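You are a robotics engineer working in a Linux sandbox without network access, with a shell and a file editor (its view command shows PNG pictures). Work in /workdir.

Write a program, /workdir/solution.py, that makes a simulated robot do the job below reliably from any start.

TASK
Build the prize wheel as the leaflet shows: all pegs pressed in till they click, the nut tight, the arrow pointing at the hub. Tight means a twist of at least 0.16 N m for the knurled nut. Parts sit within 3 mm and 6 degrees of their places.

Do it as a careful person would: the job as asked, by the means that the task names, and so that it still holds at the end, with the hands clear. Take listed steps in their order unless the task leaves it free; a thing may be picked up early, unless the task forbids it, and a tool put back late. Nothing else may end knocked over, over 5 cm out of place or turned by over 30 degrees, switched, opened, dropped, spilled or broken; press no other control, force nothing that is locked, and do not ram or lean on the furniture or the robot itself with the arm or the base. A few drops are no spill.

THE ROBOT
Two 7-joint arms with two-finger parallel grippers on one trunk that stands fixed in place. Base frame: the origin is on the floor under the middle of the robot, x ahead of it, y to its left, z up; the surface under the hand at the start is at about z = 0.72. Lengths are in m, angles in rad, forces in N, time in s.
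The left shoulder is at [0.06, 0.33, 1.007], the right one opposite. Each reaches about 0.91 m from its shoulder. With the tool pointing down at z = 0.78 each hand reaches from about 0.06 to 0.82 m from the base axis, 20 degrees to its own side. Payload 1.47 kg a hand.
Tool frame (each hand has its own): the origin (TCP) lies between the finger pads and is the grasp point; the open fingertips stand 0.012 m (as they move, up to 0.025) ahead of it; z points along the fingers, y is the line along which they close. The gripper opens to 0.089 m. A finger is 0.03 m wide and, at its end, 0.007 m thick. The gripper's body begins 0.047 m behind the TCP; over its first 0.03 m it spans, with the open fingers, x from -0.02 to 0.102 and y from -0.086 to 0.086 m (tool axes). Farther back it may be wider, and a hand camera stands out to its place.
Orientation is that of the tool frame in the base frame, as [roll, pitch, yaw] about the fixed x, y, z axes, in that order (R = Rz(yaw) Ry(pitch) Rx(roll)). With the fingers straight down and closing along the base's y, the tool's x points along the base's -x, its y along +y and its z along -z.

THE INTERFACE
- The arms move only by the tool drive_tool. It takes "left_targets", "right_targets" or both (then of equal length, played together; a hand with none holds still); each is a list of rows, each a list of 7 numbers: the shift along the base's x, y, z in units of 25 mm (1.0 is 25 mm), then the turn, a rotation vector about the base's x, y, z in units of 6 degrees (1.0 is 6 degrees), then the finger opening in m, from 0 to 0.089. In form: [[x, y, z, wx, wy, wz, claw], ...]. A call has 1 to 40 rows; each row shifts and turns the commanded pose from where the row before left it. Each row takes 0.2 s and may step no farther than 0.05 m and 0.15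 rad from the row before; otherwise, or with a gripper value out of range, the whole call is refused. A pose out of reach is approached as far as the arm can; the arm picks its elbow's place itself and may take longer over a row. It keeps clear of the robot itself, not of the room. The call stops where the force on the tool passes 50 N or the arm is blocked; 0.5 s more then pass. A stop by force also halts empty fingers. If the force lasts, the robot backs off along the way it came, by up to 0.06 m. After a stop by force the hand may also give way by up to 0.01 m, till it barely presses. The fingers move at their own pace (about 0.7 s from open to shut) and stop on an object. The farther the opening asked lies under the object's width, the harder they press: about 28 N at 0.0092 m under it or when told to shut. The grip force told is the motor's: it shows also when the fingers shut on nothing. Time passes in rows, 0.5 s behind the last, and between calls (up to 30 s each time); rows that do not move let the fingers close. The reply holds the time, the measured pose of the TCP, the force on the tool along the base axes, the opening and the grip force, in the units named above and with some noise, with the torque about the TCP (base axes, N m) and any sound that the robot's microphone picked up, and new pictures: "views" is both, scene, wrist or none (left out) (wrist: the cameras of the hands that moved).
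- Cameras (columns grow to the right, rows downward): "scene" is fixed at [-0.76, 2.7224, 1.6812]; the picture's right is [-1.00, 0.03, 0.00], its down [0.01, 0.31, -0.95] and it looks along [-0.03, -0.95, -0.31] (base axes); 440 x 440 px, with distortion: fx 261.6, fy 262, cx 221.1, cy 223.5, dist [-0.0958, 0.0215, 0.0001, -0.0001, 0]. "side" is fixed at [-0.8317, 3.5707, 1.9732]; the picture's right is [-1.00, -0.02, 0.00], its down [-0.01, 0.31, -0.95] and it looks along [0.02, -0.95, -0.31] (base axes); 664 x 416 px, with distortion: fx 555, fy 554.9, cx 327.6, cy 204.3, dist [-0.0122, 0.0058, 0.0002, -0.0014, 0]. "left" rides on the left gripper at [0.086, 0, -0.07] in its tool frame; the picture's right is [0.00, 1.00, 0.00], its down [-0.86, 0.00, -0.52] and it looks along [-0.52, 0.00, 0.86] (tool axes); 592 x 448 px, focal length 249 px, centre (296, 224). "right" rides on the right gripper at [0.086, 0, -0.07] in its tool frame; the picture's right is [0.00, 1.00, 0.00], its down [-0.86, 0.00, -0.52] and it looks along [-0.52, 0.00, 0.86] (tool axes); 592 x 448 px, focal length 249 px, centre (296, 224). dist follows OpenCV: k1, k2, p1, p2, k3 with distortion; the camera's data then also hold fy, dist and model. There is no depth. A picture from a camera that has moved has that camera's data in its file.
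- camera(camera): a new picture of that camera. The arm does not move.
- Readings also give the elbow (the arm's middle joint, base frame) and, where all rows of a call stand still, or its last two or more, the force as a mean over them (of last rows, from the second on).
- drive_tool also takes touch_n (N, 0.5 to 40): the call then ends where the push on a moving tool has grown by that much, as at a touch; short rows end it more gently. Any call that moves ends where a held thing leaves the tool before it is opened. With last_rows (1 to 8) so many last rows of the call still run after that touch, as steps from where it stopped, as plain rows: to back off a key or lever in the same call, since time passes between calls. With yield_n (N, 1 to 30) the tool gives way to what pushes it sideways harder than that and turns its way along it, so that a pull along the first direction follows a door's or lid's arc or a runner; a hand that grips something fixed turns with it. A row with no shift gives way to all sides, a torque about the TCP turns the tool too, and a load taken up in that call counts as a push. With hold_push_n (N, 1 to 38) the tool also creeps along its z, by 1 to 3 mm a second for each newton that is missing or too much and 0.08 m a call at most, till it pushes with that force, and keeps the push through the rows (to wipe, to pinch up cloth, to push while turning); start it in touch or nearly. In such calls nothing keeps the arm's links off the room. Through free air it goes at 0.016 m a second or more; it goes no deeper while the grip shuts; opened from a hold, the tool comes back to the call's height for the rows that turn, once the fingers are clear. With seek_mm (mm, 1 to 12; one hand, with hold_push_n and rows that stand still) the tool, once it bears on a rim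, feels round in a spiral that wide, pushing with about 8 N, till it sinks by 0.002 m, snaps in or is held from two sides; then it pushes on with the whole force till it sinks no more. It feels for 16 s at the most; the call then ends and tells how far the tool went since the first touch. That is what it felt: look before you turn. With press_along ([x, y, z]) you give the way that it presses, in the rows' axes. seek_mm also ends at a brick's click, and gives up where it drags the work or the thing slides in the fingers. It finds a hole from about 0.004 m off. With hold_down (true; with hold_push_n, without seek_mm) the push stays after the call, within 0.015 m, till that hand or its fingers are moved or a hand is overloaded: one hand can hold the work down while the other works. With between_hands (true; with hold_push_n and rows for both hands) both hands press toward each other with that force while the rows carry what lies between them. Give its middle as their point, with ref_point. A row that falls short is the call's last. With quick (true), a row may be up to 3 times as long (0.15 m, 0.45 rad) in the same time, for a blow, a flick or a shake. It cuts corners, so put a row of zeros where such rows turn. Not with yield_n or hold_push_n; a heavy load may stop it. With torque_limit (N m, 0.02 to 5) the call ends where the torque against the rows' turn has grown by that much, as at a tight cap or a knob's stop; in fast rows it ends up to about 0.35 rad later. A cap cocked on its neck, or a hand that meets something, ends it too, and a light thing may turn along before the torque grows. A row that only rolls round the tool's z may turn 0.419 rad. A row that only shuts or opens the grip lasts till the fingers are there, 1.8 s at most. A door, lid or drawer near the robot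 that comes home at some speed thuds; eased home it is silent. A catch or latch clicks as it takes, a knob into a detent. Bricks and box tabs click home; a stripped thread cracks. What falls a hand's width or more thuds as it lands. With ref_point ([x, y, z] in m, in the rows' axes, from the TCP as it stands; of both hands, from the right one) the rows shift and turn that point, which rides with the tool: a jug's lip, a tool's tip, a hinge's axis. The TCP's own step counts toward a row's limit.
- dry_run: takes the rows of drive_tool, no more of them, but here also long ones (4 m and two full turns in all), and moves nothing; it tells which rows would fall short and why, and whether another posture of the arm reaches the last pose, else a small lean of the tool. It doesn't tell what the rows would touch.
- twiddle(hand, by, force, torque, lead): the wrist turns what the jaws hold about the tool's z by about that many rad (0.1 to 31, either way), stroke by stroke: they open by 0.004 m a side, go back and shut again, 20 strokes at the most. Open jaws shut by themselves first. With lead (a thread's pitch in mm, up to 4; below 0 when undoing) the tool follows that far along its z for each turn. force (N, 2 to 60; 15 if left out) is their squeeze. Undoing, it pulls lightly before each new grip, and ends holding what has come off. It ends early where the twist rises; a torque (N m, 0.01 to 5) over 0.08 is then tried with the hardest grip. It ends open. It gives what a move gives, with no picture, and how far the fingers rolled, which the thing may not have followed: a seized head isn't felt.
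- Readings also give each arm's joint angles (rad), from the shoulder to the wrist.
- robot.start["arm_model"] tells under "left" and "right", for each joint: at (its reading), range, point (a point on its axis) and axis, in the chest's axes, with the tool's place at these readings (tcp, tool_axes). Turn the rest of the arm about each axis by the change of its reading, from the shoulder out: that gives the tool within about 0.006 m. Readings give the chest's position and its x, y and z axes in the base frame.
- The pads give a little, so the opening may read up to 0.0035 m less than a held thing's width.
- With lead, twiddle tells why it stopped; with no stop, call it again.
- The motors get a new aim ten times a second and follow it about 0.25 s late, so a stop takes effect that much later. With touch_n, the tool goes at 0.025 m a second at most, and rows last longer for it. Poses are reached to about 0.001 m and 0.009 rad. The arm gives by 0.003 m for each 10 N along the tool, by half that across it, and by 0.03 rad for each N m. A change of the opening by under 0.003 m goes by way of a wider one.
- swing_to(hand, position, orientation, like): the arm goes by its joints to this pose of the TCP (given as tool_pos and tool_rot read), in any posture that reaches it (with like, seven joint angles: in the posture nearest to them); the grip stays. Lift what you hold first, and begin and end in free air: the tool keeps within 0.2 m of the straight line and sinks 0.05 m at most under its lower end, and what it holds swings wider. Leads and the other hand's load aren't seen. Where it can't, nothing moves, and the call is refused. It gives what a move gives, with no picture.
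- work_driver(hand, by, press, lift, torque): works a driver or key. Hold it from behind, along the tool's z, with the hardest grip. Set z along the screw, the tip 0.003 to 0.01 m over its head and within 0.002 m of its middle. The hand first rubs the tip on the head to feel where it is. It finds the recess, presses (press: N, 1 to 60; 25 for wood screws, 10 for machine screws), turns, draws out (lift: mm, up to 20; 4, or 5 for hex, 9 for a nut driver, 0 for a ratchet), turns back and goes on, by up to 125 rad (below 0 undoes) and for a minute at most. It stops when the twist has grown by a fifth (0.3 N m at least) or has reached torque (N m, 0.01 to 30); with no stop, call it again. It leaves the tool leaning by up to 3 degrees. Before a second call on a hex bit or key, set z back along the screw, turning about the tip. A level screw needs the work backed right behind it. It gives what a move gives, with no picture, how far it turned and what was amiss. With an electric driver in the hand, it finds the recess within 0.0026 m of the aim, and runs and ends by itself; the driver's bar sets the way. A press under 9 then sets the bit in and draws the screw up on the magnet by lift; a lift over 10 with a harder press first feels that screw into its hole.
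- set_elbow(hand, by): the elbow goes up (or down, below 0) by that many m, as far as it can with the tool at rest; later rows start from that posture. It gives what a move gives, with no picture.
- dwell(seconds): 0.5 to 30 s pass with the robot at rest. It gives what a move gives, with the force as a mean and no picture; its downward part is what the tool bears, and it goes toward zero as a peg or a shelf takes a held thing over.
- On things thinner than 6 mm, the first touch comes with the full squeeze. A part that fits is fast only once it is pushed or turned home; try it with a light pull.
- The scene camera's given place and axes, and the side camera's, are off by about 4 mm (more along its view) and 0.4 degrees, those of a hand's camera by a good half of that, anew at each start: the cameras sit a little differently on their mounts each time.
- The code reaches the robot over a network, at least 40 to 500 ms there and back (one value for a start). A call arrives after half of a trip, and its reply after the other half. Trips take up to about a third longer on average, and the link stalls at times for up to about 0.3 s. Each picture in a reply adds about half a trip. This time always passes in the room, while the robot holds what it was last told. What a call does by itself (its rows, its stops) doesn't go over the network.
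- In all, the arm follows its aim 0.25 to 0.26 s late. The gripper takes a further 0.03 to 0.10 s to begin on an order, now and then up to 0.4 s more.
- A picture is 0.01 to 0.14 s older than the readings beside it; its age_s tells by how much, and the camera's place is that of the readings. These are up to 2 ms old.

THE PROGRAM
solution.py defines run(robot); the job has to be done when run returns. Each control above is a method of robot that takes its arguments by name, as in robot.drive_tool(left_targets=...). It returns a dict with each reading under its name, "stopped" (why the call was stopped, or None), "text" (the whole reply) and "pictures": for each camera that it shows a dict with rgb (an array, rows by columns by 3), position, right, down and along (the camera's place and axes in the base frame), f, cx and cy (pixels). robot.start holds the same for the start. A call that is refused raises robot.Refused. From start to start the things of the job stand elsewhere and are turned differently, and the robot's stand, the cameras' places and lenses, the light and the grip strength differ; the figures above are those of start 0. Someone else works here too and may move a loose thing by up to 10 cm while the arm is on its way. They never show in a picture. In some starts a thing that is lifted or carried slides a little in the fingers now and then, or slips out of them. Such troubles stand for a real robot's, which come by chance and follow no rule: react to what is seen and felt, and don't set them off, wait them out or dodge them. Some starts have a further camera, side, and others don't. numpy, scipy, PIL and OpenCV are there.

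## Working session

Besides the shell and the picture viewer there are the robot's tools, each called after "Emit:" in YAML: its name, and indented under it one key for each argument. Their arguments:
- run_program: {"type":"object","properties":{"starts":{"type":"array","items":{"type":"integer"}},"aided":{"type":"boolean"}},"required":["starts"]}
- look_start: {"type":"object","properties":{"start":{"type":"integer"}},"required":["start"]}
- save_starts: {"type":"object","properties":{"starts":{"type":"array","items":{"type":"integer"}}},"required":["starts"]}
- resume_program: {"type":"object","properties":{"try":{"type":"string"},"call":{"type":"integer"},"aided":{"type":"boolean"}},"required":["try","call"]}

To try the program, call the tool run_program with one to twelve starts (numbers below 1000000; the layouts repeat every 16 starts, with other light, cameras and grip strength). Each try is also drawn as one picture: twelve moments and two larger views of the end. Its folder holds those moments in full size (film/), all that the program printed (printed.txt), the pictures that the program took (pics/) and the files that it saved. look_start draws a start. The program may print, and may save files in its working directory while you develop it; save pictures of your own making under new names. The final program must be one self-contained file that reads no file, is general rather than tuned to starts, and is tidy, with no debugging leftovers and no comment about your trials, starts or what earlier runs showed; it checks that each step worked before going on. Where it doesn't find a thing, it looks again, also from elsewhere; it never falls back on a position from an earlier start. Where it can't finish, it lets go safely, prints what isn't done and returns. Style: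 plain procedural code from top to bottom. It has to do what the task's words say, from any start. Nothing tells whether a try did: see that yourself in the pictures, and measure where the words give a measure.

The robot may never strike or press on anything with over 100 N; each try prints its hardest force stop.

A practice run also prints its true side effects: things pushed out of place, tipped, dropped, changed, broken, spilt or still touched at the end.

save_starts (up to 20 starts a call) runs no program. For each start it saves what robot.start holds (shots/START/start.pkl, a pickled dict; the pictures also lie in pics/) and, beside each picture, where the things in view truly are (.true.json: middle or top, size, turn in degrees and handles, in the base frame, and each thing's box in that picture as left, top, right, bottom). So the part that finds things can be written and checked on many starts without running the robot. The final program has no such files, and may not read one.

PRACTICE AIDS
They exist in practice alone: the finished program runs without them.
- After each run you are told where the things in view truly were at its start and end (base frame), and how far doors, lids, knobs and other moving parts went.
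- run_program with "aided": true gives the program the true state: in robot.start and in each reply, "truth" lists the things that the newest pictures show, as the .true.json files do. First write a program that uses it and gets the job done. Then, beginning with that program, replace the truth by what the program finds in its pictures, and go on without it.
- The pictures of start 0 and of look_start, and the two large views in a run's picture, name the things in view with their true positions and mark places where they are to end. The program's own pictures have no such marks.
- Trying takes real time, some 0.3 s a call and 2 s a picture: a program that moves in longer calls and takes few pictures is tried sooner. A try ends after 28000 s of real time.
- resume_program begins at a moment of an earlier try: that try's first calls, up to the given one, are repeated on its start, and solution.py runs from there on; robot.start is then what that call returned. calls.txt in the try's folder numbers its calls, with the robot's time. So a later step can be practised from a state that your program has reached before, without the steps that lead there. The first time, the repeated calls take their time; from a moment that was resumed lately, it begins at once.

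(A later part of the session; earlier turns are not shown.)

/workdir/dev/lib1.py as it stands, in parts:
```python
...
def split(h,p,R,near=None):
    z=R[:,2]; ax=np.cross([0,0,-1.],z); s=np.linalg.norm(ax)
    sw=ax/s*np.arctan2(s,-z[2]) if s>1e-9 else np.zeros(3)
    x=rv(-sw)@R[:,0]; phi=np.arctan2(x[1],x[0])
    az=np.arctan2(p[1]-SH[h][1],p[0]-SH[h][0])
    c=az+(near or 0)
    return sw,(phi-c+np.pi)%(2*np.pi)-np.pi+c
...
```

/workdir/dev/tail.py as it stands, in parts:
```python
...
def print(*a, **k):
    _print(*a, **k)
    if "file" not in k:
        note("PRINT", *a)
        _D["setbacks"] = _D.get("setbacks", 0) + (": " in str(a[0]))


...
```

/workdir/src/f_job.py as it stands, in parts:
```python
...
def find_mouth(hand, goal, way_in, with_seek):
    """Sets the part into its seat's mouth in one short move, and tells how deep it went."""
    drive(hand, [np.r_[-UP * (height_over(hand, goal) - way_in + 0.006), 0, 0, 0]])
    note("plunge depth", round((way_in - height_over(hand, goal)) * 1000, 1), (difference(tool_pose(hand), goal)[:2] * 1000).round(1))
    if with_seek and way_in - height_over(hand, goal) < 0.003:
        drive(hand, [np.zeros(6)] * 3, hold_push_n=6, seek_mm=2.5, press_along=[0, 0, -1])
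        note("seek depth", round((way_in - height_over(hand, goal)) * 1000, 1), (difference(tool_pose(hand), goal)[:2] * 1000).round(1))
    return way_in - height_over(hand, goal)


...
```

View /tmp/a.png

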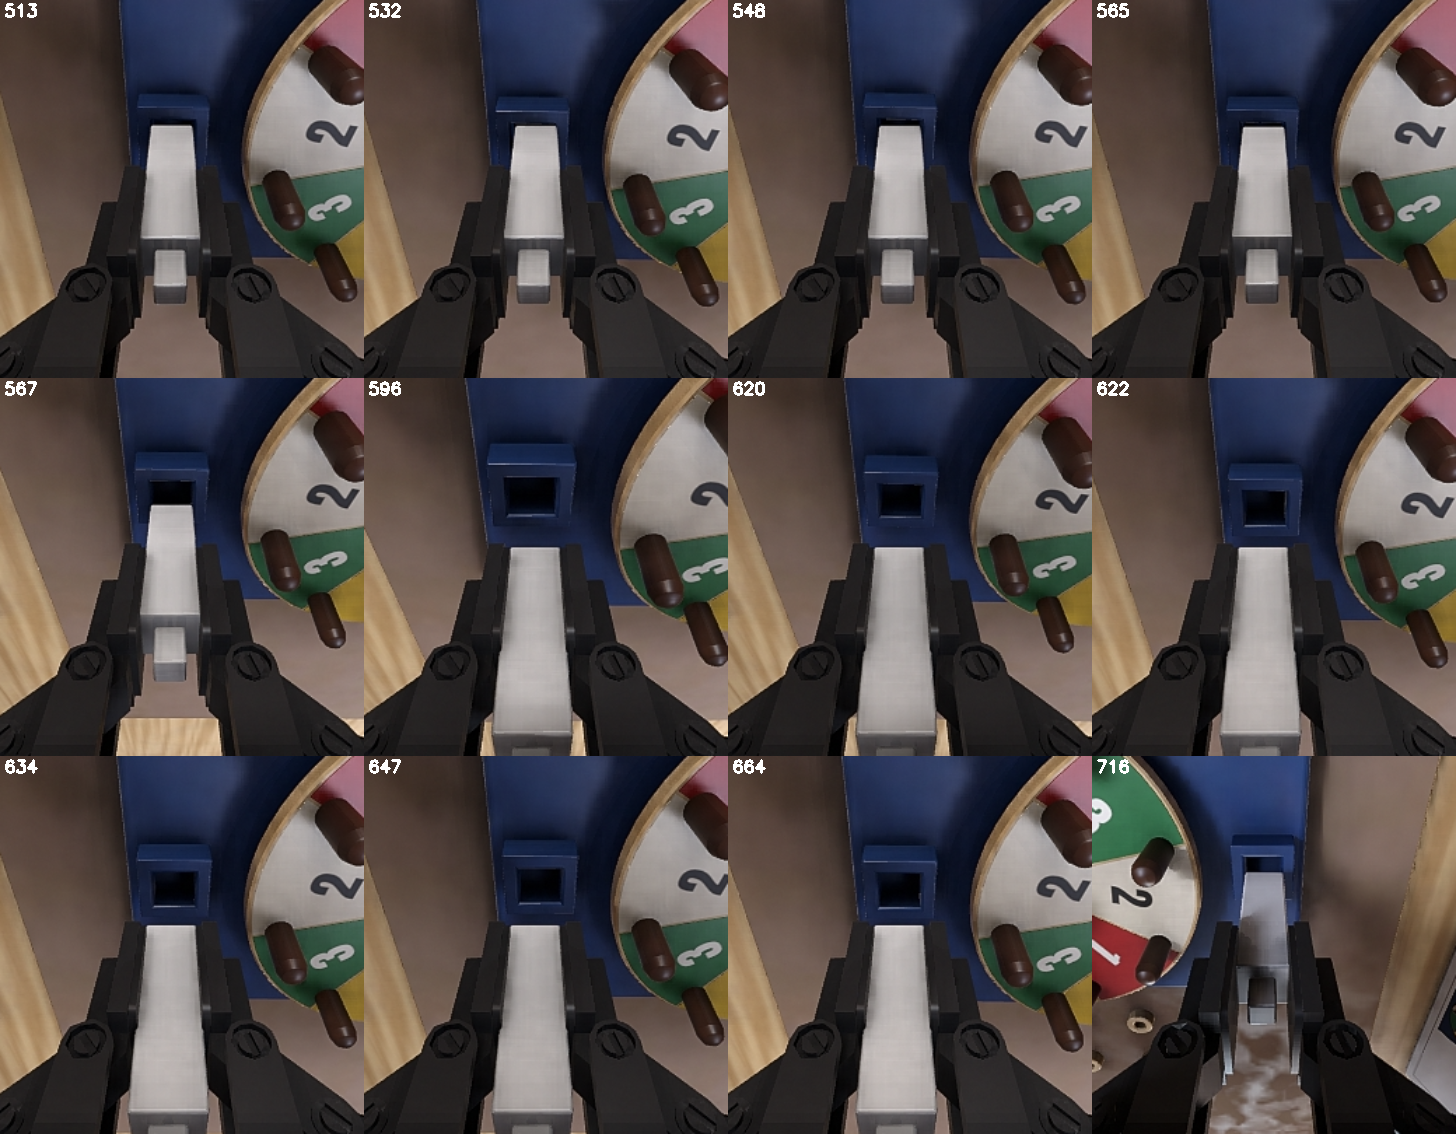

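```bash
cd /workdir && for f in runs/01[57]_*/log.txt runs/02[01]_*/log.txt; do awk -v f=$f '/=====/{k=$2} k=="post" && /^plunge|^seek|^press|PRINT/{ if($1=="press"){n=split($0,a,"["); s=s" "$2":"a[n]} else s=s" | "$0} END{if(s)print f, s}' $f | sed 's/  */ /g; s/runs.//; s/.log.txt//; s/plunge depth/P/g; s/seek depth/S/g' | python3 -c "
import sys,re
for l in sys.stdin:
    l=re.sub(r'([-\d.]+): ?[-\d.]+ +[-\d.]+ +([-\d.]+) ?\]',r'\1:\2',l); print(l.strip()[:900])"; done
```

```text
015_start14 | P 2.3 [-0.5 0.5] | P 2.3 [-0.7 -0.1] | S 13.9 [0.8 0.4] 0.1:1.4 0.1:4.3 -0.0:5.6 -0.0:8.3 -0.1:10.8 | PRINT post fitted
015_start15 | P 6.3 [ 0.3 -0.1] 7.7:0.4 5.8:0.3 3.3:-0.1 2.2:0.3 -0.0:0.1 -0.1:2.7 -0.1:5.5 -0.2:8.3 -0.2:10.1 | PRINT post fitted
015_start16 | P 1.9 [-0.2 -0.2] | P 1.8 [-0.5 0.6] | S 13.6 [1.3 0.1] 0.4:0.6 0.4:2.6 0.3:6.2 0.3:8.3 0.2:9.8 0.1:13.1 | PRINT post fitted
015_start17 | P 6.9 [ 0.4 -0.1] 7.1:-1.8 5.9:1.2 2.8:0.3 2.2:1.3 -0.0:0.6 -0.1:4.4 -0.1:7. -0.1:9.5 -0.2:12.1 | PRINT post fitted
015_start19 | P 6.0 [-0.1 0.3] 8.0:-1.1 6.1:-1.4 5.4:0. 3.1:-0.5 1.3:-0.2 0.3:2.1 0.3:3.9 0.3:6.8 0.3:7.1 0.3:10.9 | PRINT post fitted
015_start20 | P 2.2 [0.4 0.3] | P 2.0 [0.1 0. ] | S 14.1 [ 0.6 -1.1] -0.1:1.5 -0.2:3.2 -0.2:6.7 -0.3:9.4 -0.3:11.7 | PRINT post fitted
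015_start22 | P 5.2 [ 0.4 -0.4] 8.8:-1.3 7.1:0.4 6.2:1.1 3.6:0.1 1.2:-0.4 -0.0:2.6 -0.0:5.1 -0.0:6.7 -0.1:9.6 -0.1:11.6 | PRINT post fitted
015_start23 | P 1.8 [-0.7 0.3] | P 2.2 [0.2 0.4] | S 13.9 [0.1 2.3] 0.1:0.4 0.0:2.5 -0.1:4.7 -0.1:7.5 -0.1:10. -0.2:12.4 | PRINT post fitted
015_start25 | P 2.2 [-0.5 0. ] | P 2.4 [-0.5 -0.7] | S 14.0 [ 0. -0.9] -0.0:1.5 -0.1:4.5 -0.1:5.9 -0.2:8. -0.2:10.5 | PRINT post fitted
015_start27 | P 6.7 [ 0. -0.2] 7.3:0.3 5.0:-1. 4.0:-0.1 2.9:2. 0.5:1.5 0.3:4.6 0.3:7.2 0.3:8.4 0.2:11.2 | PRINT post fitted
015_start5 | P 1.6 [-0.6 0.4] | P 2.3 [-0.3 -0.2] | S 13.5 [ 1.5 -0.4] 0.5:-0.4 0.4:3.1 0.4:5.3 0.4:8.1 0.3:10.5 | PRINT post fitted
015_start8 | P 2.5 [ 0.2 -0. ] | P 2.5 [0.4 0.8] | S 14.0 [2.1 0.3] 0.0:0.5 -0.1:5.1 -0.2:7.2 -0.3:8.4 -0.4:9.1 -0.5:12.8 | PRINT post fitted
017_start112 | PRINT Setback: the fingers are empty | P 5.7 [-0.3 -0.6] 8.3:-1. 6.3:-0.6 3.8:-0.7 1.6:-0.3 0.4:0.4 0.3:2.7 0.2:5.9 0.2:5.5 0.2:10.3 | PRINT post fitted
017_start113 | PRINT Setback: the fingers are empty | PRINT Setback: the post isn't where it was | PRINT Setback: no post is to be seen | PRINT Setback: no post is to be seen | PRINT Setback: no post is to be seen | PRINT Setback: no post is to be seen | PRINT debug stop
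017_start117 | PRINT Setback: the fingers are empty | P 5.1 [ 0.5 -0.7] 8.9:-0.1 6.4:0.5 5.3:0.2 2.9:-0.4 0.4:-0.1 0.2:3.1 0.2:5.9 0.2:7.8 0.2:10. 0.2:11.8 | PRINT post fitted
017_start118 | P 6.0 [ 0.2 -0.5] 8.0:-0.3 7.0:1.2 4.9:0.7 2.5:0. 0.7:0.7 -0.3:3.2 -0.3:5.5 -0.3:9.1 -0.3:9.3 -0.4:12. | PRINT post fitted
017_start121 | PRINT Setback: the fingers are empty | PRINT Setback: the post isn't where it was | P 5.4 [-0.9 0.1] 8.6:-0.5 5.8:0.2 5.3:0. 3.1:1.1 3.0:3.9 3.0:6.3 2.9:9.3 2.9:11.3 | P 6.1 [-0.4 0.1] 7.9:-0.5 6.4:-0.5 4.8:0.7 3.6:1. 3.0:3.9 2.9:5.4 2.9:6.8 2.8:11.6 | P 6.5 [ 0.1 -0.4] 7.5:0.3 5.9:0.4 4.7:0.6 2.8:1.5 2.7:4.6 2.8:5.6 2.7:7.8 2.7:11.1 | P -0.4 [-0.7 0.1] | S 10.8 [ 1.8 -0.2] 3.2:-0.2 3.2:3.5 3.1:5.5 2.9:7.8 2.8:9.7 2.6:11.5 | P 5.8 [-0.2 0.1] 8.2:-0.2 5.8:0.6 3.1:-0.2 2.4:0.2 2.4:2.3 2.3:4.7 2.3:7.4 2.3:9.8 2.2:11.8 | P -0.1 [-0.4 0.5] | S 11.4 [1.9 0.2] 2.6:1. 2.4:5. 2.4:6.2 2.4:8.5 1.9:11. | PRINT post fitted
017_start123 | PRINT Setback: the fingers are empty | PRINT Setback: the post isn't where it was | PRINT Setback: the post isn't where it was | PRINT Setback: no post is to be seen | PRINT Setback: no post is to be seen | PRINT Setback: no post is to be seen | PRINT Setback: no post is to be seen | PRINT debug stop
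020_start115 | PRINT Setback: the fingers are empty | P 6.2 [0.6 0.3] 7.8:0.2 5.8:0.1 3.7:0.2 1.3:0.3 0.4:-0.1 0.2:3.8 0.1:5.7 0.1:8.2 -0.0:11. | PRINT post fitted
020_start123 | PRINT Setback: the fingers are empty | P 2.5 [ 0. -0.4] | P 6.1 [-0. -0.1] 7.9:0. 5.1:-1.8 5.0:0.9 2.7:0.9 0.5:0. 0.1:3.4 0.0:6.3 0.0:6.8 0.0:10. -0.1:11.5 | PRINT post fitted
020_start127 | PRINT Setback: the fingers are empty | PRINT Setback: the fingers are empty | P 7.0 [0.1 0.1] 7.0:-0.5 4.8:0.6 4.4:-0.3 1.6:0.5 0.4:-0.6 0.0:2.6 0.0:5.8 -0.1:8.3 -0.1:9.9 -0.1:12.4 | PRINT post fitted
020_start128 | PRINT Setback: the fingers are empty | P 1.1 [-0.8 0.4] | P 1.4 [0.3 0.1] | S 12.8 [ 0.8 -0.7] 1.2:0.4 1.1:2.6 1.1:7.2 1.0:8.2 1.0:10.9 | PRINT post fitted
020_start130 | PRINT Setback: the fingers are empty | P 1.7 [0.1 0.8] | P 1.6 [-0.6 0.3] | S 13.6 [ 1.9 -1.2] 0.4:0.8 0.3:4.1 0.2:6.5 0.1:8.7 0.1:10.5 | PRINT post fitted
020_start136 | PRINT Setback: the fingers are empty | P 2.7 [-0.5 0.4] | P 2.6 [-0.8 -0.5] | S 14.3 [ 0.8 -0.8] -0.3:1. -0.3:4.3 -0.4:5.8 -0.4:9.8 -0.4:10.1 | PRINT post fitted
021_start113 | PRINT Setback: the fingers are empty | P 6.7 [ 1. -0.3] 7.3:-0.6 6.0:0.7 4.4:0.1 2.9:-0.7 0.9:-0.4 -0.2:1.5 -0.2:5.2 -0.3:5.9 -0.3:6.8 -0.4:11.2 | PRINT post fitted
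```

```bash
cd /workdir && python3 - <<'E'
import glob,re,numpy as np,collections
D=collections.defaultdict(list)
for f in sorted(glob.glob('runs/01[57]_*/log.txt')+glob.glob('runs/02[01]_*/log.txt')):
    final=False
    for l in open(f):
        if l.startswith('PRINT arrow fitted'): final=True
        m=re.match(r'fitted (\w+) ([\d.]+) \[(.*?)\] \[(.*?)\]',l)
        if m: D[m[1],final].append([float(m[2])]+m[3].split()+m[4].split())
for k,v in sorted(D.items()):
    v=np.array(v,float)
    print(k,len(v),'score lowest',np.sort(v[:,0])[:5],'xy max',np.sort(np.hypot(v[:,1],v[:,2]))[-3:].round(1),'z',np.sort(v[:,3])[[0,1,-2,-1]],'ang',np.sort(np.linalg.norm(v[:,4:6] if k[0] not in('post','arrow') else v[:,4:],axis=1))[-4:].round(1))
E
python - <<'E'
import cv2,numpy as np,glob,os
fs=sorted(glob.glob('/workdir/runs/022_start146/pics/*.png'),key=lambda f:int(os.path.basename(f).split('_')[0]))[-12:]
out=[]
for f in fs:
    im=cv2.imread(f)[0:340,110:480]; cv2.putText(im,os.path.basename(f),(4,16),0,0.55,(255,255,255),2); out.append(im)
cv2.imwrite('/tmp/a.png',np.vstack([np.hstack(out[i:i+4]) for i in range(0,12,4)]))
E
```

```text
('arrow', False) 23 score lowest [0.62 0.63 0.64 0.65 0.66] xy max [0.8 0.9 1.4] z [-1.9 -1.8 -0.1 -0.1] ang [1.2 1.6 1.8 2.2]
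('arrow', True) 41 score lowest [0.59 0.66 0.66 0.67 0.68] xy max [0.9 1.  1. ] z [-0.1 -0.   1.1  1.2] ang [1.7 1.8 1.9 2. ]
('bush', False) 34 score lowest [0.57 0.58 0.64 0.65 0.65] xy max [0.4 0.4 0.6] z [-1.2 -1.1  0.3  0.6] ang [1.1 1.2 1.2 1.3]
('nut', False) 32 score lowest [0.53 0.56 0.57 0.57 0.58] xy max [0.5 0.6 0.7] z [-0.8 -0.7  0.5  0.6] ang [0.9 1.  1.2 1.2]
('nut', True) 41 score lowest [0.52 0.54 0.55 0.56 0.56] xy max [0.5 0.5 0.5] z [-0.2 -0.1  0.9  1. ] ang [0.5 0.6 0.6 0.7]
('peg', False) 4 score lowest [0.3  0.45 0.95 0.95] xy max [0.2 0.4 0.6] z [0.7 0.8 2.9 3.8] ang [0.1 0.4 0.5 0.6]
('peg', True) 328 score lowest [0.7  0.7  0.7  0.71 0.72] xy max [0.8 0.9 1. ] z [-0.7 -0.7  1.7  1.9] ang [1.  1.  1.1 1.2]
('post', False) 23 score lowest [0.62 0.69 0.71 0.71 0.72] xy max [0.5 0.6 0.6] z [-0.7 -0.5  0.9  1.6] ang [1.  1.1 1.1 1.3]
('post', True) 41 score lowest [0.35 0.38 0.39 0.39 0.4 ] xy max [0.6 0.6 0.8] z [-0.2 -0.2  0.2  0.3] ang [2.2 2.3 2.4 2.4]
('wheel', False) 33 score lowest [0.47 0.49 0.5  0.5  0.53] xy max [0.1 0.1 0.1] z [-0.7 -0.6  0.3  0.4] ang [0.3 0.3 0.4 0.4]
```

View /tmp/a.png

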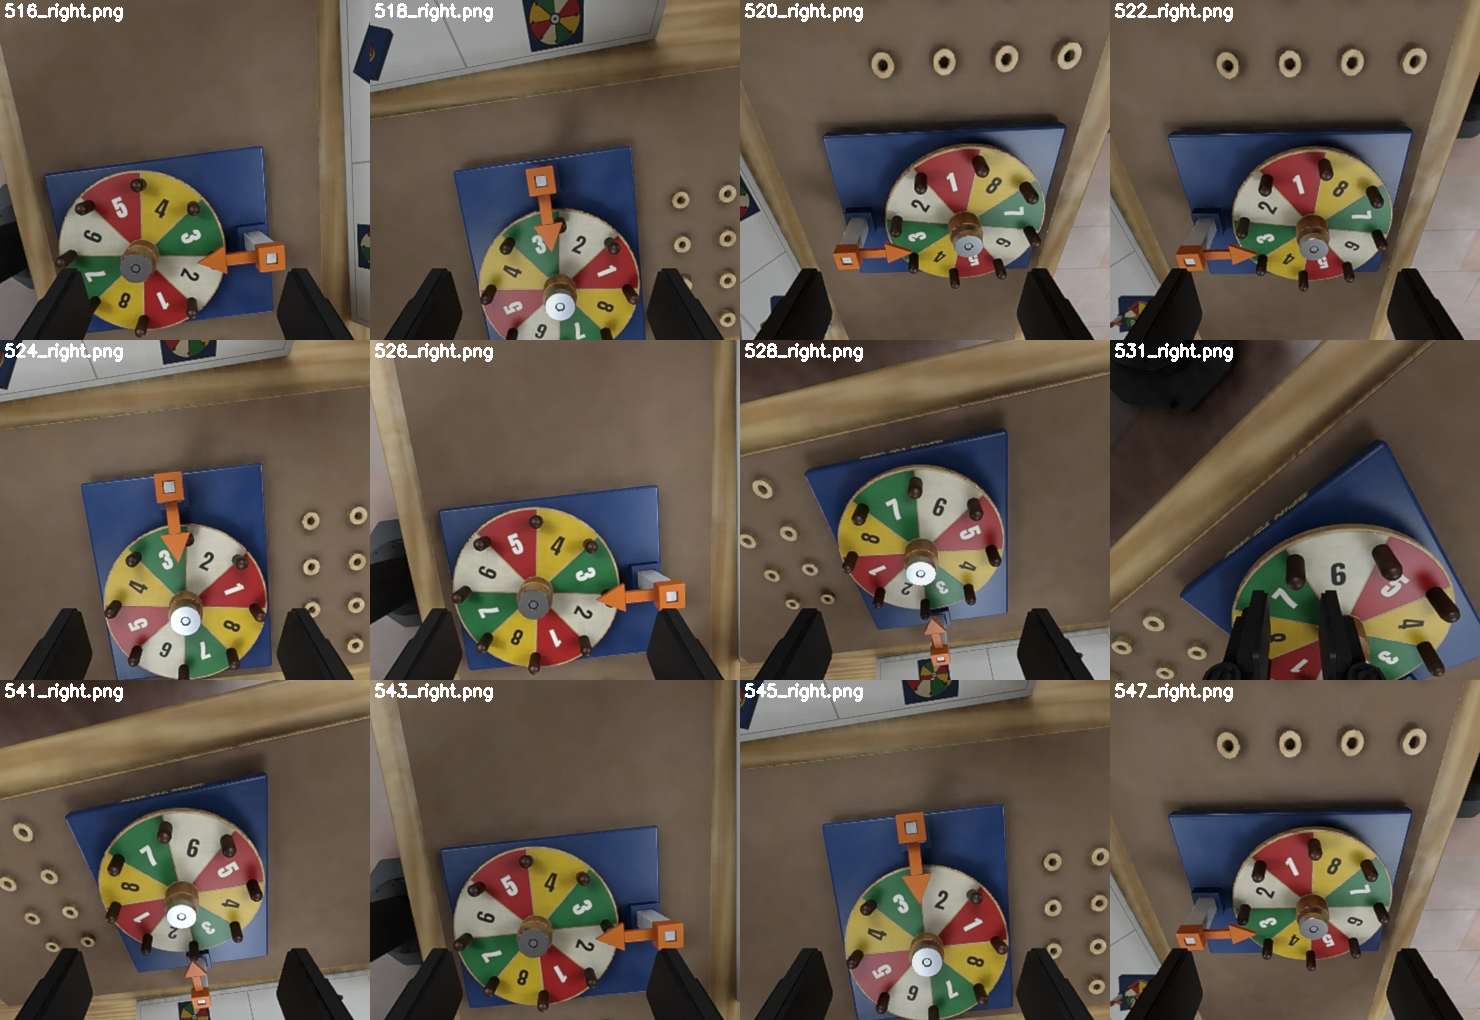

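```bash
cd /workdir && grep -n "^fitted peg" runs/01[57]_*/log.txt runs/02[01]_*/log.txt | python3 -c "
import sys,re
for l in sys.stdin:
    m=re.search(r'\[(.*?)\]',l); z=float(m[1].split()[2])
    if z>1.35: print(l.strip())
"; grep -l "isn't in its seat" runs/*/printed.txt | head -20
```

```text
runs/015_start15/log.txt:812:fitted peg 0.88 [-0.2 -0.3  1.4] [0.8 0.3 0.2]
runs/015_start17/log.txt:851:fitted peg 0.92 [-0.3 -0.2  1.4] [ 0.5  0.1 -0.1]
runs/015_start17/log.txt:855:fitted peg 0.91 [ 0.  -0.1  1.6] [-0.2  0.5  0.3]
runs/015_start20/log.txt:835:fitted peg 0.73 [-0.2 -0.1  1.7] [ 0.3  0.4 -0.9]
runs/015_start20/log.txt:838:fitted peg 0.7 [-0.1  0.2  1.6] [ 0.  -0.  -0.2]
runs/015_start23/log.txt:866:fitted peg 0.73 [0.  0.3 1.4] [ 0.  -0.2  0.2]
runs/015_start23/log.txt:869:fitted peg 0.75 [-0.  -0.2  1.5] [-0.1  0.2  0.2]
runs/015_start23/log.txt:870:fitted peg 0.77 [ 0.3 -0.1  1.6] [ 0.  -0.   0.2]
runs/015_start23/log.txt:900:fitted peg 0.87 [-0.2  0.   1.5] [ 0.1 -0.1 -0.1]
runs/015_start23/log.txt:903:fitted peg 0.88 [-0.5  0.4  1.7] [-0.   0.1  0.5]
runs/015_start25/log.txt:1020:fitted peg 0.87 [-0.2 -0.2  1.4] [-0.2  0.2  0.6]
runs/015_start8/log.txt:1025:fitted peg 0.77 [-0.  -0.1  1.4] [0.  0.1 0.1]
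runs/017_start117/log.txt:994:fitted peg 0.85 [-0.9  0.4  1.6] [-0.   0.2  0. ]
runs/020_start127/log.txt:1264:fitted peg 0.88 [-0.2 -0.   1.5] [ 0.4  0.7 -0.7]
runs/020_start127/log.txt:1268:fitted peg 0.87 [-0.3  0.   1.5] [-0.1  0.1  0.3]
runs/020_start128/log.txt:2493:fitted peg 0.45 [-0.2  0.3  3.8] [0.2 0.4 0.4]
runs/020_start128/log.txt:2508:fitted peg 0.3 [0.1 0.6 2.9] [ 0.1 -0.1  0.1]
runs/020_start128/log.txt:2994:fitted peg 0.84 [-0.4  0.1  1.5] [ 0.5 -0.1 -0.5]
runs/020_start128/log.txt:3028:fitted peg 0.85 [-0.3 -0.2  1.9] [ 0.5 -0.   0. ]
runs/020_start136/log.txt:1209:fitted peg 0.76 [-0.3 -0.1  1.4] [ 0.1 -0.1 -0.4]
runs/012_start3/printed.txt
runs/012_start6/printed.txt
runs/012_start9/printed.txt
runs/020_start128/printed.txt
runs/022_start146/printed.txt
```

```bash
cd /workdir && sed -n 2440,2575p runs/020_start128/log.txt | grep -v "^miss\|in hand\|^base\|^rival\|^seed" | cut -c1-230
```

```text
press -0.8 [-0.9 -2.9] [-1.4  1.  -0.4] [ 0.9  4.6 20.6]
  #844 1524.1 drive l 1  [0.5564 0.1561 0.8041] [-179.2   28.1  -98.4] F [-0.5, 4.2, 19.3] g 0.0131 27.8 
press -2.8 [-0.7 -2.4] [-1.4  1.  -0.4] [ 0.5  4.3 19.8]
  #845 1524.8 drive l 1  [0.5553 0.1555 0.8021] [-179.    28.   -98.4] F [0.5, 3.1, 17.7] g 0.0131 27.5 
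press -4.8 [ 0.4 -1.8] [-1.3  1.1 -0.3] [ 1.5  3.2 18.2]
  #846 1525.6 drive l 1  [0.5553 0.1554 0.8016] [-179.2   27.8  -98.6] F [-1.3, 3.9, 21.9] g 0.0131 28.2 
press -5.3 [ 0.4 -1.7] [-1.1  1.  -0.2] [-0.3  4.  22.4]
  #847 1526.4 drive l 1  [0.5526 0.1555 0.8017] [-179.4   27.5  -98.9] F [1.7, -1.0, 6.6] g 0.0131 28.6 
  #848 1527.2 drive l 1  [0.5523 0.1554 0.8019] [-179.8   27.4  -99.1] F [0.0, -0.8, 3.7] g 0.0131 27.6 
  #849 1528.0 drive l 1  [0.5516 0.1551 0.8022] [-179.9   27.4  -99.1] F [0.0, -1.0, 2.6] g 0.0131 27.9 
  #850 1528.7 drive l 1  [0.5514 0.1551 0.8024] [180.   27.3 -99.2] F [0.5, -1.9, -0.2] g 0.0131 27.6 
  #851 camera l pic 178
      truth: peg [0.609 0.151 0.784] T1 y-14.0 err[ 4.1 -3.2 -0.4]; peg [0.627 0.046 0.785] T2 y-66.0 err[-2.9 -5.1 -1.4]; peg [0.521 0.029 0.785] T3 y-165.0 err[-3.8  0.8 -1.4]; peg [0.491 0.077 0.784] T2 y4.0 err[-1.4  4.  -0.4]
  #852 1529.9 drive l 1  [0.5519 0.1564 0.8023] [-179.9   27.3  -99.1] F [0.0, 1.4, 1.1] g 0.0258 0.1 
  #853 1531.5 drive l 5  [0.5507 0.1554 0.8583] [180.   27.3 -99.2] F [0.3, -0.7, 0.5] g 0.0258 0.1 
  #854 1532.8 drive l 3 {'quick': True} [0.5582 0.1643 0.8462] [-179.9   -0.3 -105. ] F [0.3, -0.2, 0.1] g 0.0 22.9 
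  #855 1534.0 drive l 3  [0.5583 0.1642 0.8462] [-179.9   -0.3 -105. ] F [-0.1, 0.8, -1.0] g 0.0 22.6 
  #856 1536.7 drive l 12 {'touch_n': 2.5} [0.5594 0.1653 0.83  ] [ 180.    -0.3 -105. ] F [0.1, 1.4, 0.2] g 0.0 23.1 {'stopped': "stopped in row 10 (left hand): the force on the tool changed by as much as was asked; the commanded 
press 3.6 [-2.1 -0.9] [ 0.3 -0.1 -0. ] [0.2 0.6 1.2]
  #857 1537.5 drive l 1  [0.56   0.1652 0.8297] [-179.8   -0.3 -105. ] F [-0.5, -0.1, 3.1] g 0.0 22.6 
press 3.3 [-2.7 -0.8] [ 0.3  0.1 -0. ] [-0.4 -0.9  4.1]
  #858 1538.2 drive l 1  [0.56   0.1647 0.8294] [-179.6   -0.2 -105. ] F [-0.1, 0.6, 4.4] g 0.0 22.9 
press 3.0 [-2.7 -0.3] [ 0.3  0.3 -0. ] [ 0.  -0.2  5.4]
  #859 1539.0 drive l 1  [0.5597 0.1643 0.8292] [-179.6   -0.2 -105. ] F [0.5, 1.4, 5.6] g 0.0 22.8 
press 2.8 [-2.4  0.1] [ 0.3  0.3 -0. ] [0.6 0.6 6.6]
  #860 1539.8 drive l 1  [0.5593 0.1651 0.8287] [-179.5   -0.2 -105. ] F [0.1, 0.9, 7.5] g 0.0 22.9 
press 2.3 [-2.  -0.7] [ 0.3  0.4 -0. ] [0.2 0.1 8.5]
  #861 1540.6 drive l 1  [0.5596 0.1653 0.8277] [-179.4   -0.1 -104.9] F [1.1, 0.8, 9.2] g 0.0 23.1 
press 1.3 [-2.3 -0.9] [ 0.3  0.6 -0.1] [ 1.2  0.  10.2]
  #862 1541.3 drive l 1  [0.5595 0.1652 0.8272] [-179.3    0.  -104.9] F [1.3, 1.5, 12.1] g 0.0 23.1 
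press 0.8 [-2.2 -0.8] [ 0.2  0.7 -0.1] [ 1.4  0.7 13.1]
  #863 1542.1 drive l 1  [0.56   0.1656 0.8268] [-179.2    0.  -104.9] F [1.1, 0.7, 15.0] g 0.0 22.7 
press 0.4 [-2.7 -1.2] [ 0.2  0.8 -0.1] [ 1.2 -0.1 16. ]
  #864 1542.9 drive l 1  [0.5602 0.1654 0.8264] [-179.     0.  -104.9] F [0.4, 2.8, 17.3] g 0.0 23.0 
press -0.0 [-2.9 -1. ] [ 0.3  1.  -0.1] [ 0.5  2.  18.3]
  #865 1543.7 drive l 1  [0.5604 0.1651 0.826 ] [-178.9    0.1 -104.8] F [0.7, 2.7, 19.2] g 0.0 22.9 
press -0.4 [-3.1 -0.7] [ 0.2  1.1 -0.2] [ 0.8  1.9 20.2]
  #866 1544.5 drive l 1  [0.5603 0.1652 0.8256] [-178.7    0.1 -104.8] F [1.1, 3.2, 21.0] g 0.0 22.7 
press -0.8 [-3.  -0.8] [ 0.2  1.3 -0.2] [ 1.2  2.4 22. ]
  #867 1545.2 drive l 1  [0.5602 0.1656 0.8247] [-178.6    0.1 -104.8] F [1.2, 3.3, 22.7] g 0.0 22.0 
press -1.7 [-2.9 -1.2] [ 0.3  1.4 -0.2] [ 1.3  2.5 23.7]
  #868 1546.0 drive l 1  [0.5564 0.1656 0.8263] [-179.1    0.  -104.9] F [1.9, 1.8, 13.4] g 0.0 23.0 
  #869 1546.8 drive l 1  [0.5549 0.1647 0.8272] [-179.5   -0.1 -105. ] F [0.4, 0.6, 8.7] g 0.0 23.3 
  #870 1547.6 drive l 1  [0.5531 0.1651 0.8282] [-179.8   -0.3 -105.1] F [0.0, 0.3, 3.3] g 0.0 22.6 
  #871 1548.4 drive l 1  [0.5527 0.1658 0.8284] [-179.9   -0.3 -105.1] F [0.1, -0.2, 3.1] g 0.0 22.4 
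  #872 1549.3 drive l 1  [0.5576 0.1657 0.8463] [ 179.9    0.2 -105. ] F [-0.8, -0.1, 0.7] g 0.0 22.4 
  #873 1550.5 drive l 1  [0.5578 0.1657 0.8463] [ 180.     0.2 -105. ] F [0.6, -0.1, 0.5] g 0.04 0.1 
  #874 camera l pic 179
      truth: peg [0.605 0.154 0.784] T2 y-10.0 err[ 8.1 -6.2 -0.4]; peg [0.63  0.05  0.783] T0 y-62.0 err[-5.9 -9.1  0.6]; peg [0.526 0.025 0.784] T1 y-160.0 err[-8.8  4.8 -0.4]; peg [0.492 0.071 0.784] T3 y8.0 err[-2.4 10.  -0.4]
wheel 0.52 472 [0.5654 0.0891 0.764 ] -77.1
fitted peg 0.45 [-0.2  0.3  3.8] [0.2 0.4 0.4]
  #875 1552.4 drive l 4 {'quick': True} [0.4847 0.1216 0.9398] [-179.9    5.2 -149. ] F [-0.2, 1.4, 0.2] g 0.0889 0.0 
  #876 camera l pic 180
      truth: peg [0.549 0.167 0.788] T13 y94.0 err[-0.5 -3.8 -4.4]
  #877 1554.8 drive l 8 {'quick': True} [0.5567 0.1428 0.9367] [179.7 -20.4 -63.6] F [-0.1, -0.5, 0.7] g 0.0889 0.1 
  #878 camera l pic 181
      truth: peg [0.549 0.167 0.788] T13 y94.0 err[-0.5 -3.8 -4.4]
  #879 1557.2 drive l 8 {'quick': True} [0.5687 0.1744 0.9376] [-179.9  -19.9   26.1] F [-0.5, -0.7, 0.6] g 0.0889 0.2 
  #880 camera l pic 182
      truth: peg [0.549 0.167 0.788] T13 y94.0 err[-0.5 -3.8 -4.4]
  #881 1559.7 drive l 8 {'quick': True} [0.5197 0.2361 0.9387] [179.7   5.  111. ] F [0.1, -0.5, -0.7] g 0.0889 0.1 
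  #882 camera l pic 183
      truth: peg [0.549 0.167 0.788] T13 y94.0 err[-0.5 -3.8 -4.4]
wheel 0.62 1510 [0.5655 0.0894 0.764 ] -76.6
fitted peg 0.3 [0.1 0.6 2.9] [ 0.1 -0.1  0.1]
PRINT Setback: the peg isn't in its seat
  #883 1561.5 drive l 2 {'quick': True} [0.5188 0.2364 0.9398] [-179.6    5.1  110.9] F [0.5, -0.6, 0.2] g 0.0889 0.1 
  #884 camera l pic 184
      truth: peg [0.549 0.167 0.788] T13 y94.0 err[ 56.3 -12.9  -4.4]
  #885 1563.9 drive l 8 {'quick': True} [0.5688 0.1721 0.938 ] [179.9 -20.1  26.3] F [0.1, 0.5, -0.3] g 0.0889 0.1 
  #886 camera l pic 185
      truth: peg [0.549 0.167 0.788] T13 y94.0 err[ 56.3 -12.9  -4.4]
  #887 1566.4 drive l 8 {'quick': True} [0.5594 0.1443 0.9355] [179.9 -20.  -63.8] F [-0.1, -1.2, 0.6] g 0.0889 0.0 
  #888 camera l pic 186
      truth: peg [0.549 0.167 0.788] T13 y94.0 err[ 56.3 -12.9  -4.4]
  #889 1568.8 drive l 8 {'quick': True} [0.4798 0.1213 0.9395] [-179.9    4.8 -148.8] F [0.6, -0.1, 0.7] g 0.0889 0.2 
  #890 camera l pic 187
      truth: peg [0.549 0.167 0.788] T13 y94.0 err[ 56.3 -12.9  -4.4]
wheel 0.63 1508 [0.5653 0.0893 0.764 ] -76.6
in seat peg []
  #891 1579.8 drive l 2 {'quick': True} [0.4596 0.0611 0.9422] [ 180.     5.2 -156.9] F [-0.4, 0.6, -0.3] g 0.0889 0.1 
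  #892 camera l pic 188
      truth: peg [0.549 0.167 0.788] T13 y94.0 err[ 56.1 -12.9  -4.4]
  #893 1582.2 drive l 8 {'quick': True} [0.5369 0.0651 0.9341] [-179.8  -19.8  -72.3] F [0.2, 0.3, 0.3] g 0.0889 0.0 
  #894 camera l pic 189
      truth: peg [0.549 0.167 0.788] T13 y94.0 err[ 56.1 -12.9  -4.4]
  #895 1584.6 drive l 8 {'quick': True} [0.5515 0.0964 0.9375] [179.9 -20.6  18. ] F [1.6, -0.2, 0.1] g 0.0889 0.1 
  #896 camera l pic 190
      truth: peg [0.549 0.167 0.788] T13 y94.0 err[ 56.1 -12.9  -4.4]
  #897 1587.0 drive l 8 {'quick': True} [0.5123 0.1657 0.9398] [179.9   5.5 103. ] F [-0.2, -0.4, -0.4] g 0.0889 0.0 
  #898 camera l pic 191
      truth: peg [0.549 0.167 0.788] T13 y94.0 err[ 56.1 -12.9  -4.4]
wheel 0.61 3006 [0.5655 0.0894 0.764 ] -76.5
in seat peg []
```

```bash
cd /workdir && awk '/=====/{k=$2} k=="post"' runs/017_start121/log.txt | grep "HELD\|in hand\|^plunge\|^plan\|gripped\|hover\|^fitted" | sed 's/peg \[[^;]*;//g' | cut -c1-170 | tail -32; grep -h "^in hand post" runs/01[57]_*/log.txt runs/02[01]_*/log.txt | paste - - | cut -c1-150 | head -50
```

```text
in hand post 0.61 [-4.4   0.14  3.7  -0.02 -8.94 -0.05]
plan post left cost 0.3 to seat 0 lean 0 pitch 0
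hover post 0.5 [ 0.48 -0.45 -0.  ]
gripped post 0.0177 20.8 [-0.2 -0.3 21.1]
      truth: HELD post [0.685 0.039 0.817] T1 y90.0 err[ 3.8 -0.4 -0.2]
in hand post 0.26 [-0.06  0.14 -0.07  0.04  0.11 -0.04]
in hand post 0.56 [-3.16 -0.08 -2.75  0.1  -2.62  0.01]
      truth: HELD post [0.684 0.039 0.815] T2 y90.0 err[2.3 0.3 2.7]
in hand post 0.53 [ 0.03 -0.02  0.08 -0.    0.08 -0.01]
in hand post 0.55 [-0.1  -0.02  0.64  0.07  1.81 -0.01]
plunge depth 5.4 [-0.9  0.1]
      truth: HELD post [0.685 0.039 0.814] T3 y90.0 err[3.1 0.2 1.8]
in hand post 0.51 [-0.13  0.    0.02 -0.03 -0.01  0.01]
in hand post 0.56 [-0.55  0.08  0.74 -0.05  1.42  0.  ]
plunge depth 6.1 [-0.4  0.1]
      truth: HELD post [0.685 0.039 0.812] T2 y90.0 err[ 2.  -0.1  2.7]
in hand post 0.5 [-0.07  0.02  0.04 -0.06 -0.01  0.02]
in hand post 0.57 [-0.52  0.17  0.92 -0.16  1.5  -0.  ]
plunge depth 6.5 [ 0.1 -0.4]
      truth: HELD post [0.683 0.04  0.812] T2 y90.0 err[2.9 0.5 2.5]
in hand post 0.51 [-0.01 -0.01  0.04 -0.06  0.03 -0.  ]
in hand post 0.56 [-0.47  0.16  0.88 -0.11  1.61  0.01]
plunge depth -0.4 [-0.7  0.1]
      truth: HELD post [0.684 0.041 0.813] T3 y90.0 err[2.9 0.1 2. ]
in hand post 0.32 [-0.32 -0.05  0.12 -0.01 -0.39 -0.01]
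in hand post 0.48 [-1.71  0.16  0.17  0.49 -1.57  0.11]
plunge depth 5.8 [-0.2  0.1]
      truth: HELD post [0.684 0.04  0.813] T2 y90.0 err[2.  0.2 2.4]; peg [0.561 0.116 0.784] T1 y133.0 err[ 2.2 -0.7 -0.4]
in hand post 0.51 [-0.17  0.1  -0.    0.07 -0.12  0.03]
in hand post 0.51 [-0.6   0.02  0.72  0.06  0.4   0.06]
plunge depth -0.1 [-0.4  0.5]
fitted post 0.72 [-0.  -0.2  1.6] [-0.2 -0.1  0.5]
in hand post 0.62 [0.25 0.05 0.07] [0.  0.3 0.1]	in hand post 0.72 [-0.41  0.06  1.42] [0.1 1.  0.1]
in hand post 0.61 [ 0.03 -0.11  0.06] [-0.   0.1  0.1]	in hand post 0.68 [-0.62 -0.05  1.27] [-0.   0.6  0. ]
in hand post 0.67 [ 0.12 -0.08  0.04] [0.1 0.4 0. ]	in hand post 0.77 [-0.35 -0.08  1.14] [0.1 1.1 0. ]
in hand post 0.67 [-0.14 -0.1  -0.14] [-0.1  0.4 -0. ]	in hand post 0.68 [-0.28 -0.03  0.1 ] [-0.1  0.6 -0. ]
in hand post 0.66 [-0.02 -0.02  0.01] [-0.1  0.1  0. ]	in hand post 0.68 [-0.19  0.02  0.35] [-0.1  0.4  0. ]
in hand post 0.75 [ 0.42 -0.01  0.17] [-0.   0.3  0. ]	in hand post 0.84 [-0.12 -0.    1.35] [-0.1  1.  -0. ]
in hand post 0.67 [-0.47 -0.02 -0.14] [-0.1  0.1  0. ]	in hand post 0.75 [-1.07  0.1   0.79] [-0.2  0.6  0. ]
in hand post 0.57 [-0.14  0.08  0.  ] [-0.1  0.1  0.1]	in hand post 0.63 [-0.33  0.21  0.33] [-0.4  0.3  0. ]
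in hand post 0.65 [-0.02  0.04  0.05] [-0.1  0.1  0. ]	in hand post 0.66 [-0.18  0.1   0.34] [-0.1  0.3 -0. ]
in hand post 0.61 [-0.04  0.29 -0.07] [-0.2  0.3  0.2]	in hand post 0.68 [-0.33  0.46  0.74] [-0.4  0.9  0.1]
in hand post 0.61 [-0.67 -0.11 -0.25] [ 0.2  0.1 -0. ]	in hand post 0.73 [-1.14 -0.37  0.18] [ 0.5  0.3 -0. ]
in hand post 0.71 [-0.25 -0.13 -0.06] [ 0.1  0.1 -0. ]	in hand post 0.76 [-0.7  -0.21  0.79] [ 0.2  0.4 -0. ]
in hand post 0.69 [ 0.05 -0.08  0.01] [0.  0.4 0. ]	in hand post 0.81 [-0.5  -0.08  1.11] [-0.   1.1 -0.1]
in hand post 0.72 [-0.03 -0.02  0.11] [ 0.   0.1 -0. ]	in hand post 0.83 [-0.64 -0.04  1.28] [-0.   0.8 -0.1]
in hand post 0.68 [-0.45  0.11 -0.17] [-0.   0.1  0.1]	in hand post 0.72 [-0.84  0.15  0.42] [-0.   0.4  0. ]
in hand post 0.68 [-0.72 -0.01 -0.39] [ 0.1  0.3 -0. ]	in hand post 0.74 [-1.18 -0.13  0.04] [0.2 0.5 0. ]
in hand post 0.69 [-0.25 -0.06  0.02] [ 0.1 -0.1 -0.1]	in hand post 0.73 [-0.64 -0.22  0.63] [ 0.3  0.4 -0.1]
in hand post 0.66 [0.25 0.13 0.21] [0.1 0.1 0. ]	in hand post 0.71 [-0.09  0.06  0.91] [0.2 0.6 0. ]
in hand post 0.65 [-0.06 -0.04  0.06] [-0.  0. -0.]	in hand post 0.67 [-0.3   0.01  0.49] [-0.1  0.3 -0. ]
in hand post 0.66 [-0.49  0.01 -0.35 -0.1   0.37  0.07]	in hand post 0.7 [-0.75  0.08 -0.01 -0.21  0.63 -0.01]
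in hand post 0.31 [-0.05 -0.    0.07 -0.    0.23 -0.17]	in hand post 0.33 [-0.27  0.01  0.33  0.03  0.42 -0.1 ]
in hand post 0.6 [-0.41  0.01 -0.13  0.   -0.12 -0.05]	in hand post 0.69 [-1.37  0.03  0.53  0.05 -0.42 -0.03]
in hand post 0.74 [-0.03 -0.03 -0.08 -0.02  0.22 -0.06]	in hand post 0.74 [-0.12 -0.    0.18 -0.05  0.45 -0.08]
in hand post 0.64 [-0.02  0.37 -0.06 -0.13  0.22  0.11]	in hand post 0.71 [-0.4   0.6   0.83 -0.45  0.97  0.07]
in hand post 0.46 [-0.1   0.05  0.16 -0.03 -0.17  0.17]	in hand post 0.67 [-1.93  0.15  1.67 -0.22 -4.47  0.12]
in hand post 0.61 [ 0.11  0.01 -0.04 -0.   -0.02  0.01]	in hand post 0.61 [-4.4   0.14  3.7  -0.02 -8.94 -0.05]
in hand post 0.26 [-0.06  0.14 -0.07  0.04  0.11 -0.04]	in hand post 0.56 [-3.16 -0.08 -2.75  0.1  -2.62  0.01]
in hand post 0.53 [ 0.03 -0.02  0.08 -0.    0.08 -0.01]	in hand post 0.55 [-0.1  -0.02  0.64  0.07  1.81 -0.01]
in hand post 0.51 [-0.13  0.    0.02 -0.03 -0.01  0.01]	in hand post 0.56 [-0.55  0.08  0.74 -0.05  1.42  0.  ]
in hand post 0.5 [-0.07  0.02  0.04 -0.06 -0.01  0.02]	in hand post 0.57 [-0.52  0.17  0.92 -0.16  1.5  -0.  ]
in hand post 0.51 [-0.01 -0.01  0.04 -0.06  0.03 -0.  ]	in hand post 0.56 [-0.47  0.16  0.88 -0.11  1.61  0.01]
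in hand post 0.32 [-0.32 -0.05  0.12 -0.01 -0.39 -0.01]	in hand post 0.48 [-1.71  0.16  0.17  0.49 -1.57  0.11]
in hand post 0.51 [-0.17  0.1  -0.    0.07 -0.12  0.03]	in hand post 0.51 [-0.6   0.02  0.72  0.06  0.4   0.06]
in hand post 0.35 [-0.18  0.04  0.02  0.01  0.13 -0.02]	in hand post 0.4 [-0.85  0.03  0.57  0.05  0.07  0.  ]
in hand post 0.66 [ 0.42  0.75  0.32 -0.06 -0.12  0.63]	in hand post 0.72 [-0.3   0.78  1.15 -0.23 -2.68  0.65]
in hand post 0.51 [-0.79 -0.05 -0.42  0.03  0.04 -0.02]	in hand post 0.68 [-1.16 -0.06 -0.48  0.05  0.53 -0.01]
in hand post 0.73 [ 0.14 -0.14  0.11  0.01  0.08 -0.1 ]	in hand post 0.72 [-1.14 -0.29  1.02  0.13  0.89 -0.24]
in hand post 0.68 [ 0.13 -0.14 -0.01  0.16  0.19  0.01]	in hand post 0.69 [ 0.15 -0.28  0.06  0.31  0.28  0.02]
in hand post 0.7 [-0.04 -0.04 -0.    0.09 -0.02  0.02]	in hand post 0.71 [-0.13 -0.11  0.15  0.18  0.03  0.02]
in hand post 0.85 [-0.06 -0.36  0.34  0.02 -0.24 -0.56]	in hand post 0.89 [-0.42 -0.34  1.15  0.1  -0.81 -0.52]
in hand post 0.59 [-0.21 -0.02  0.02 -0.01  0.07 -0.03]	in hand post 0.65 [-1.26 -0.01  0.42 -0.04 -0.4  -0.01]
in hand post 0.78 [-0.02  0.19  0.22 -0.02 -0.02  0.12]	in hand post 0.84 [-0.56  0.24  0.62 -0.1   0.08  0.12]
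in hand post 0.75 [-0.5   0.02 -0.23 -0.16  0.18  0.08]	in hand post 0.77 [-0.75  0.13  0.09 -0.27  0.32  0.01]
in hand post 0.58 [ 0.26  0.03 -0.13 -0.01  0.12  0.09]	in hand post 0.72 [ 2.05  0.05  0.75 -0.11  3.38  0.14]
in hand post 0.6 [ 0.71  0.17  0.52 -0.06 -0.32  0.06]	in hand post 0.71 [ 0.43  0.2   2.18 -0.11  0.68  0.11]
in hand post 0.68 [ 0.23  0.05  0.15 -0.04  0.02  0.04]	in hand post 0.68 [-0.06  0.07  0.86 -0.08  0.43  0.03]
in hand post 0.82 [-0.14  0.05  0.15  0.02  0.65  0.  ]	in hand post 0.86 [-0.03  0.01  0.99  0.08  1.22 -0.01]
in hand post 0.72 [-0.42  0.02 -0.24  0.02  0.29 -0.02]	in hand post 0.76 [-0.59 -0.    0.11  0.06  0.64 -0.01]
in hand post 0.65 [-0.   -0.   -0.02  0.02  0.17 -0.  ]	in hand post 0.67 [-0.36 -0.01  0.42  0.07  0.44 -0.02]
in hand post 0.74 [-0.23 -0.    0.07 -0.    0.45  0.02]	in hand post 0.74 [-0.02  0.01 -0.2  -0.02  0.47  0.02]
```

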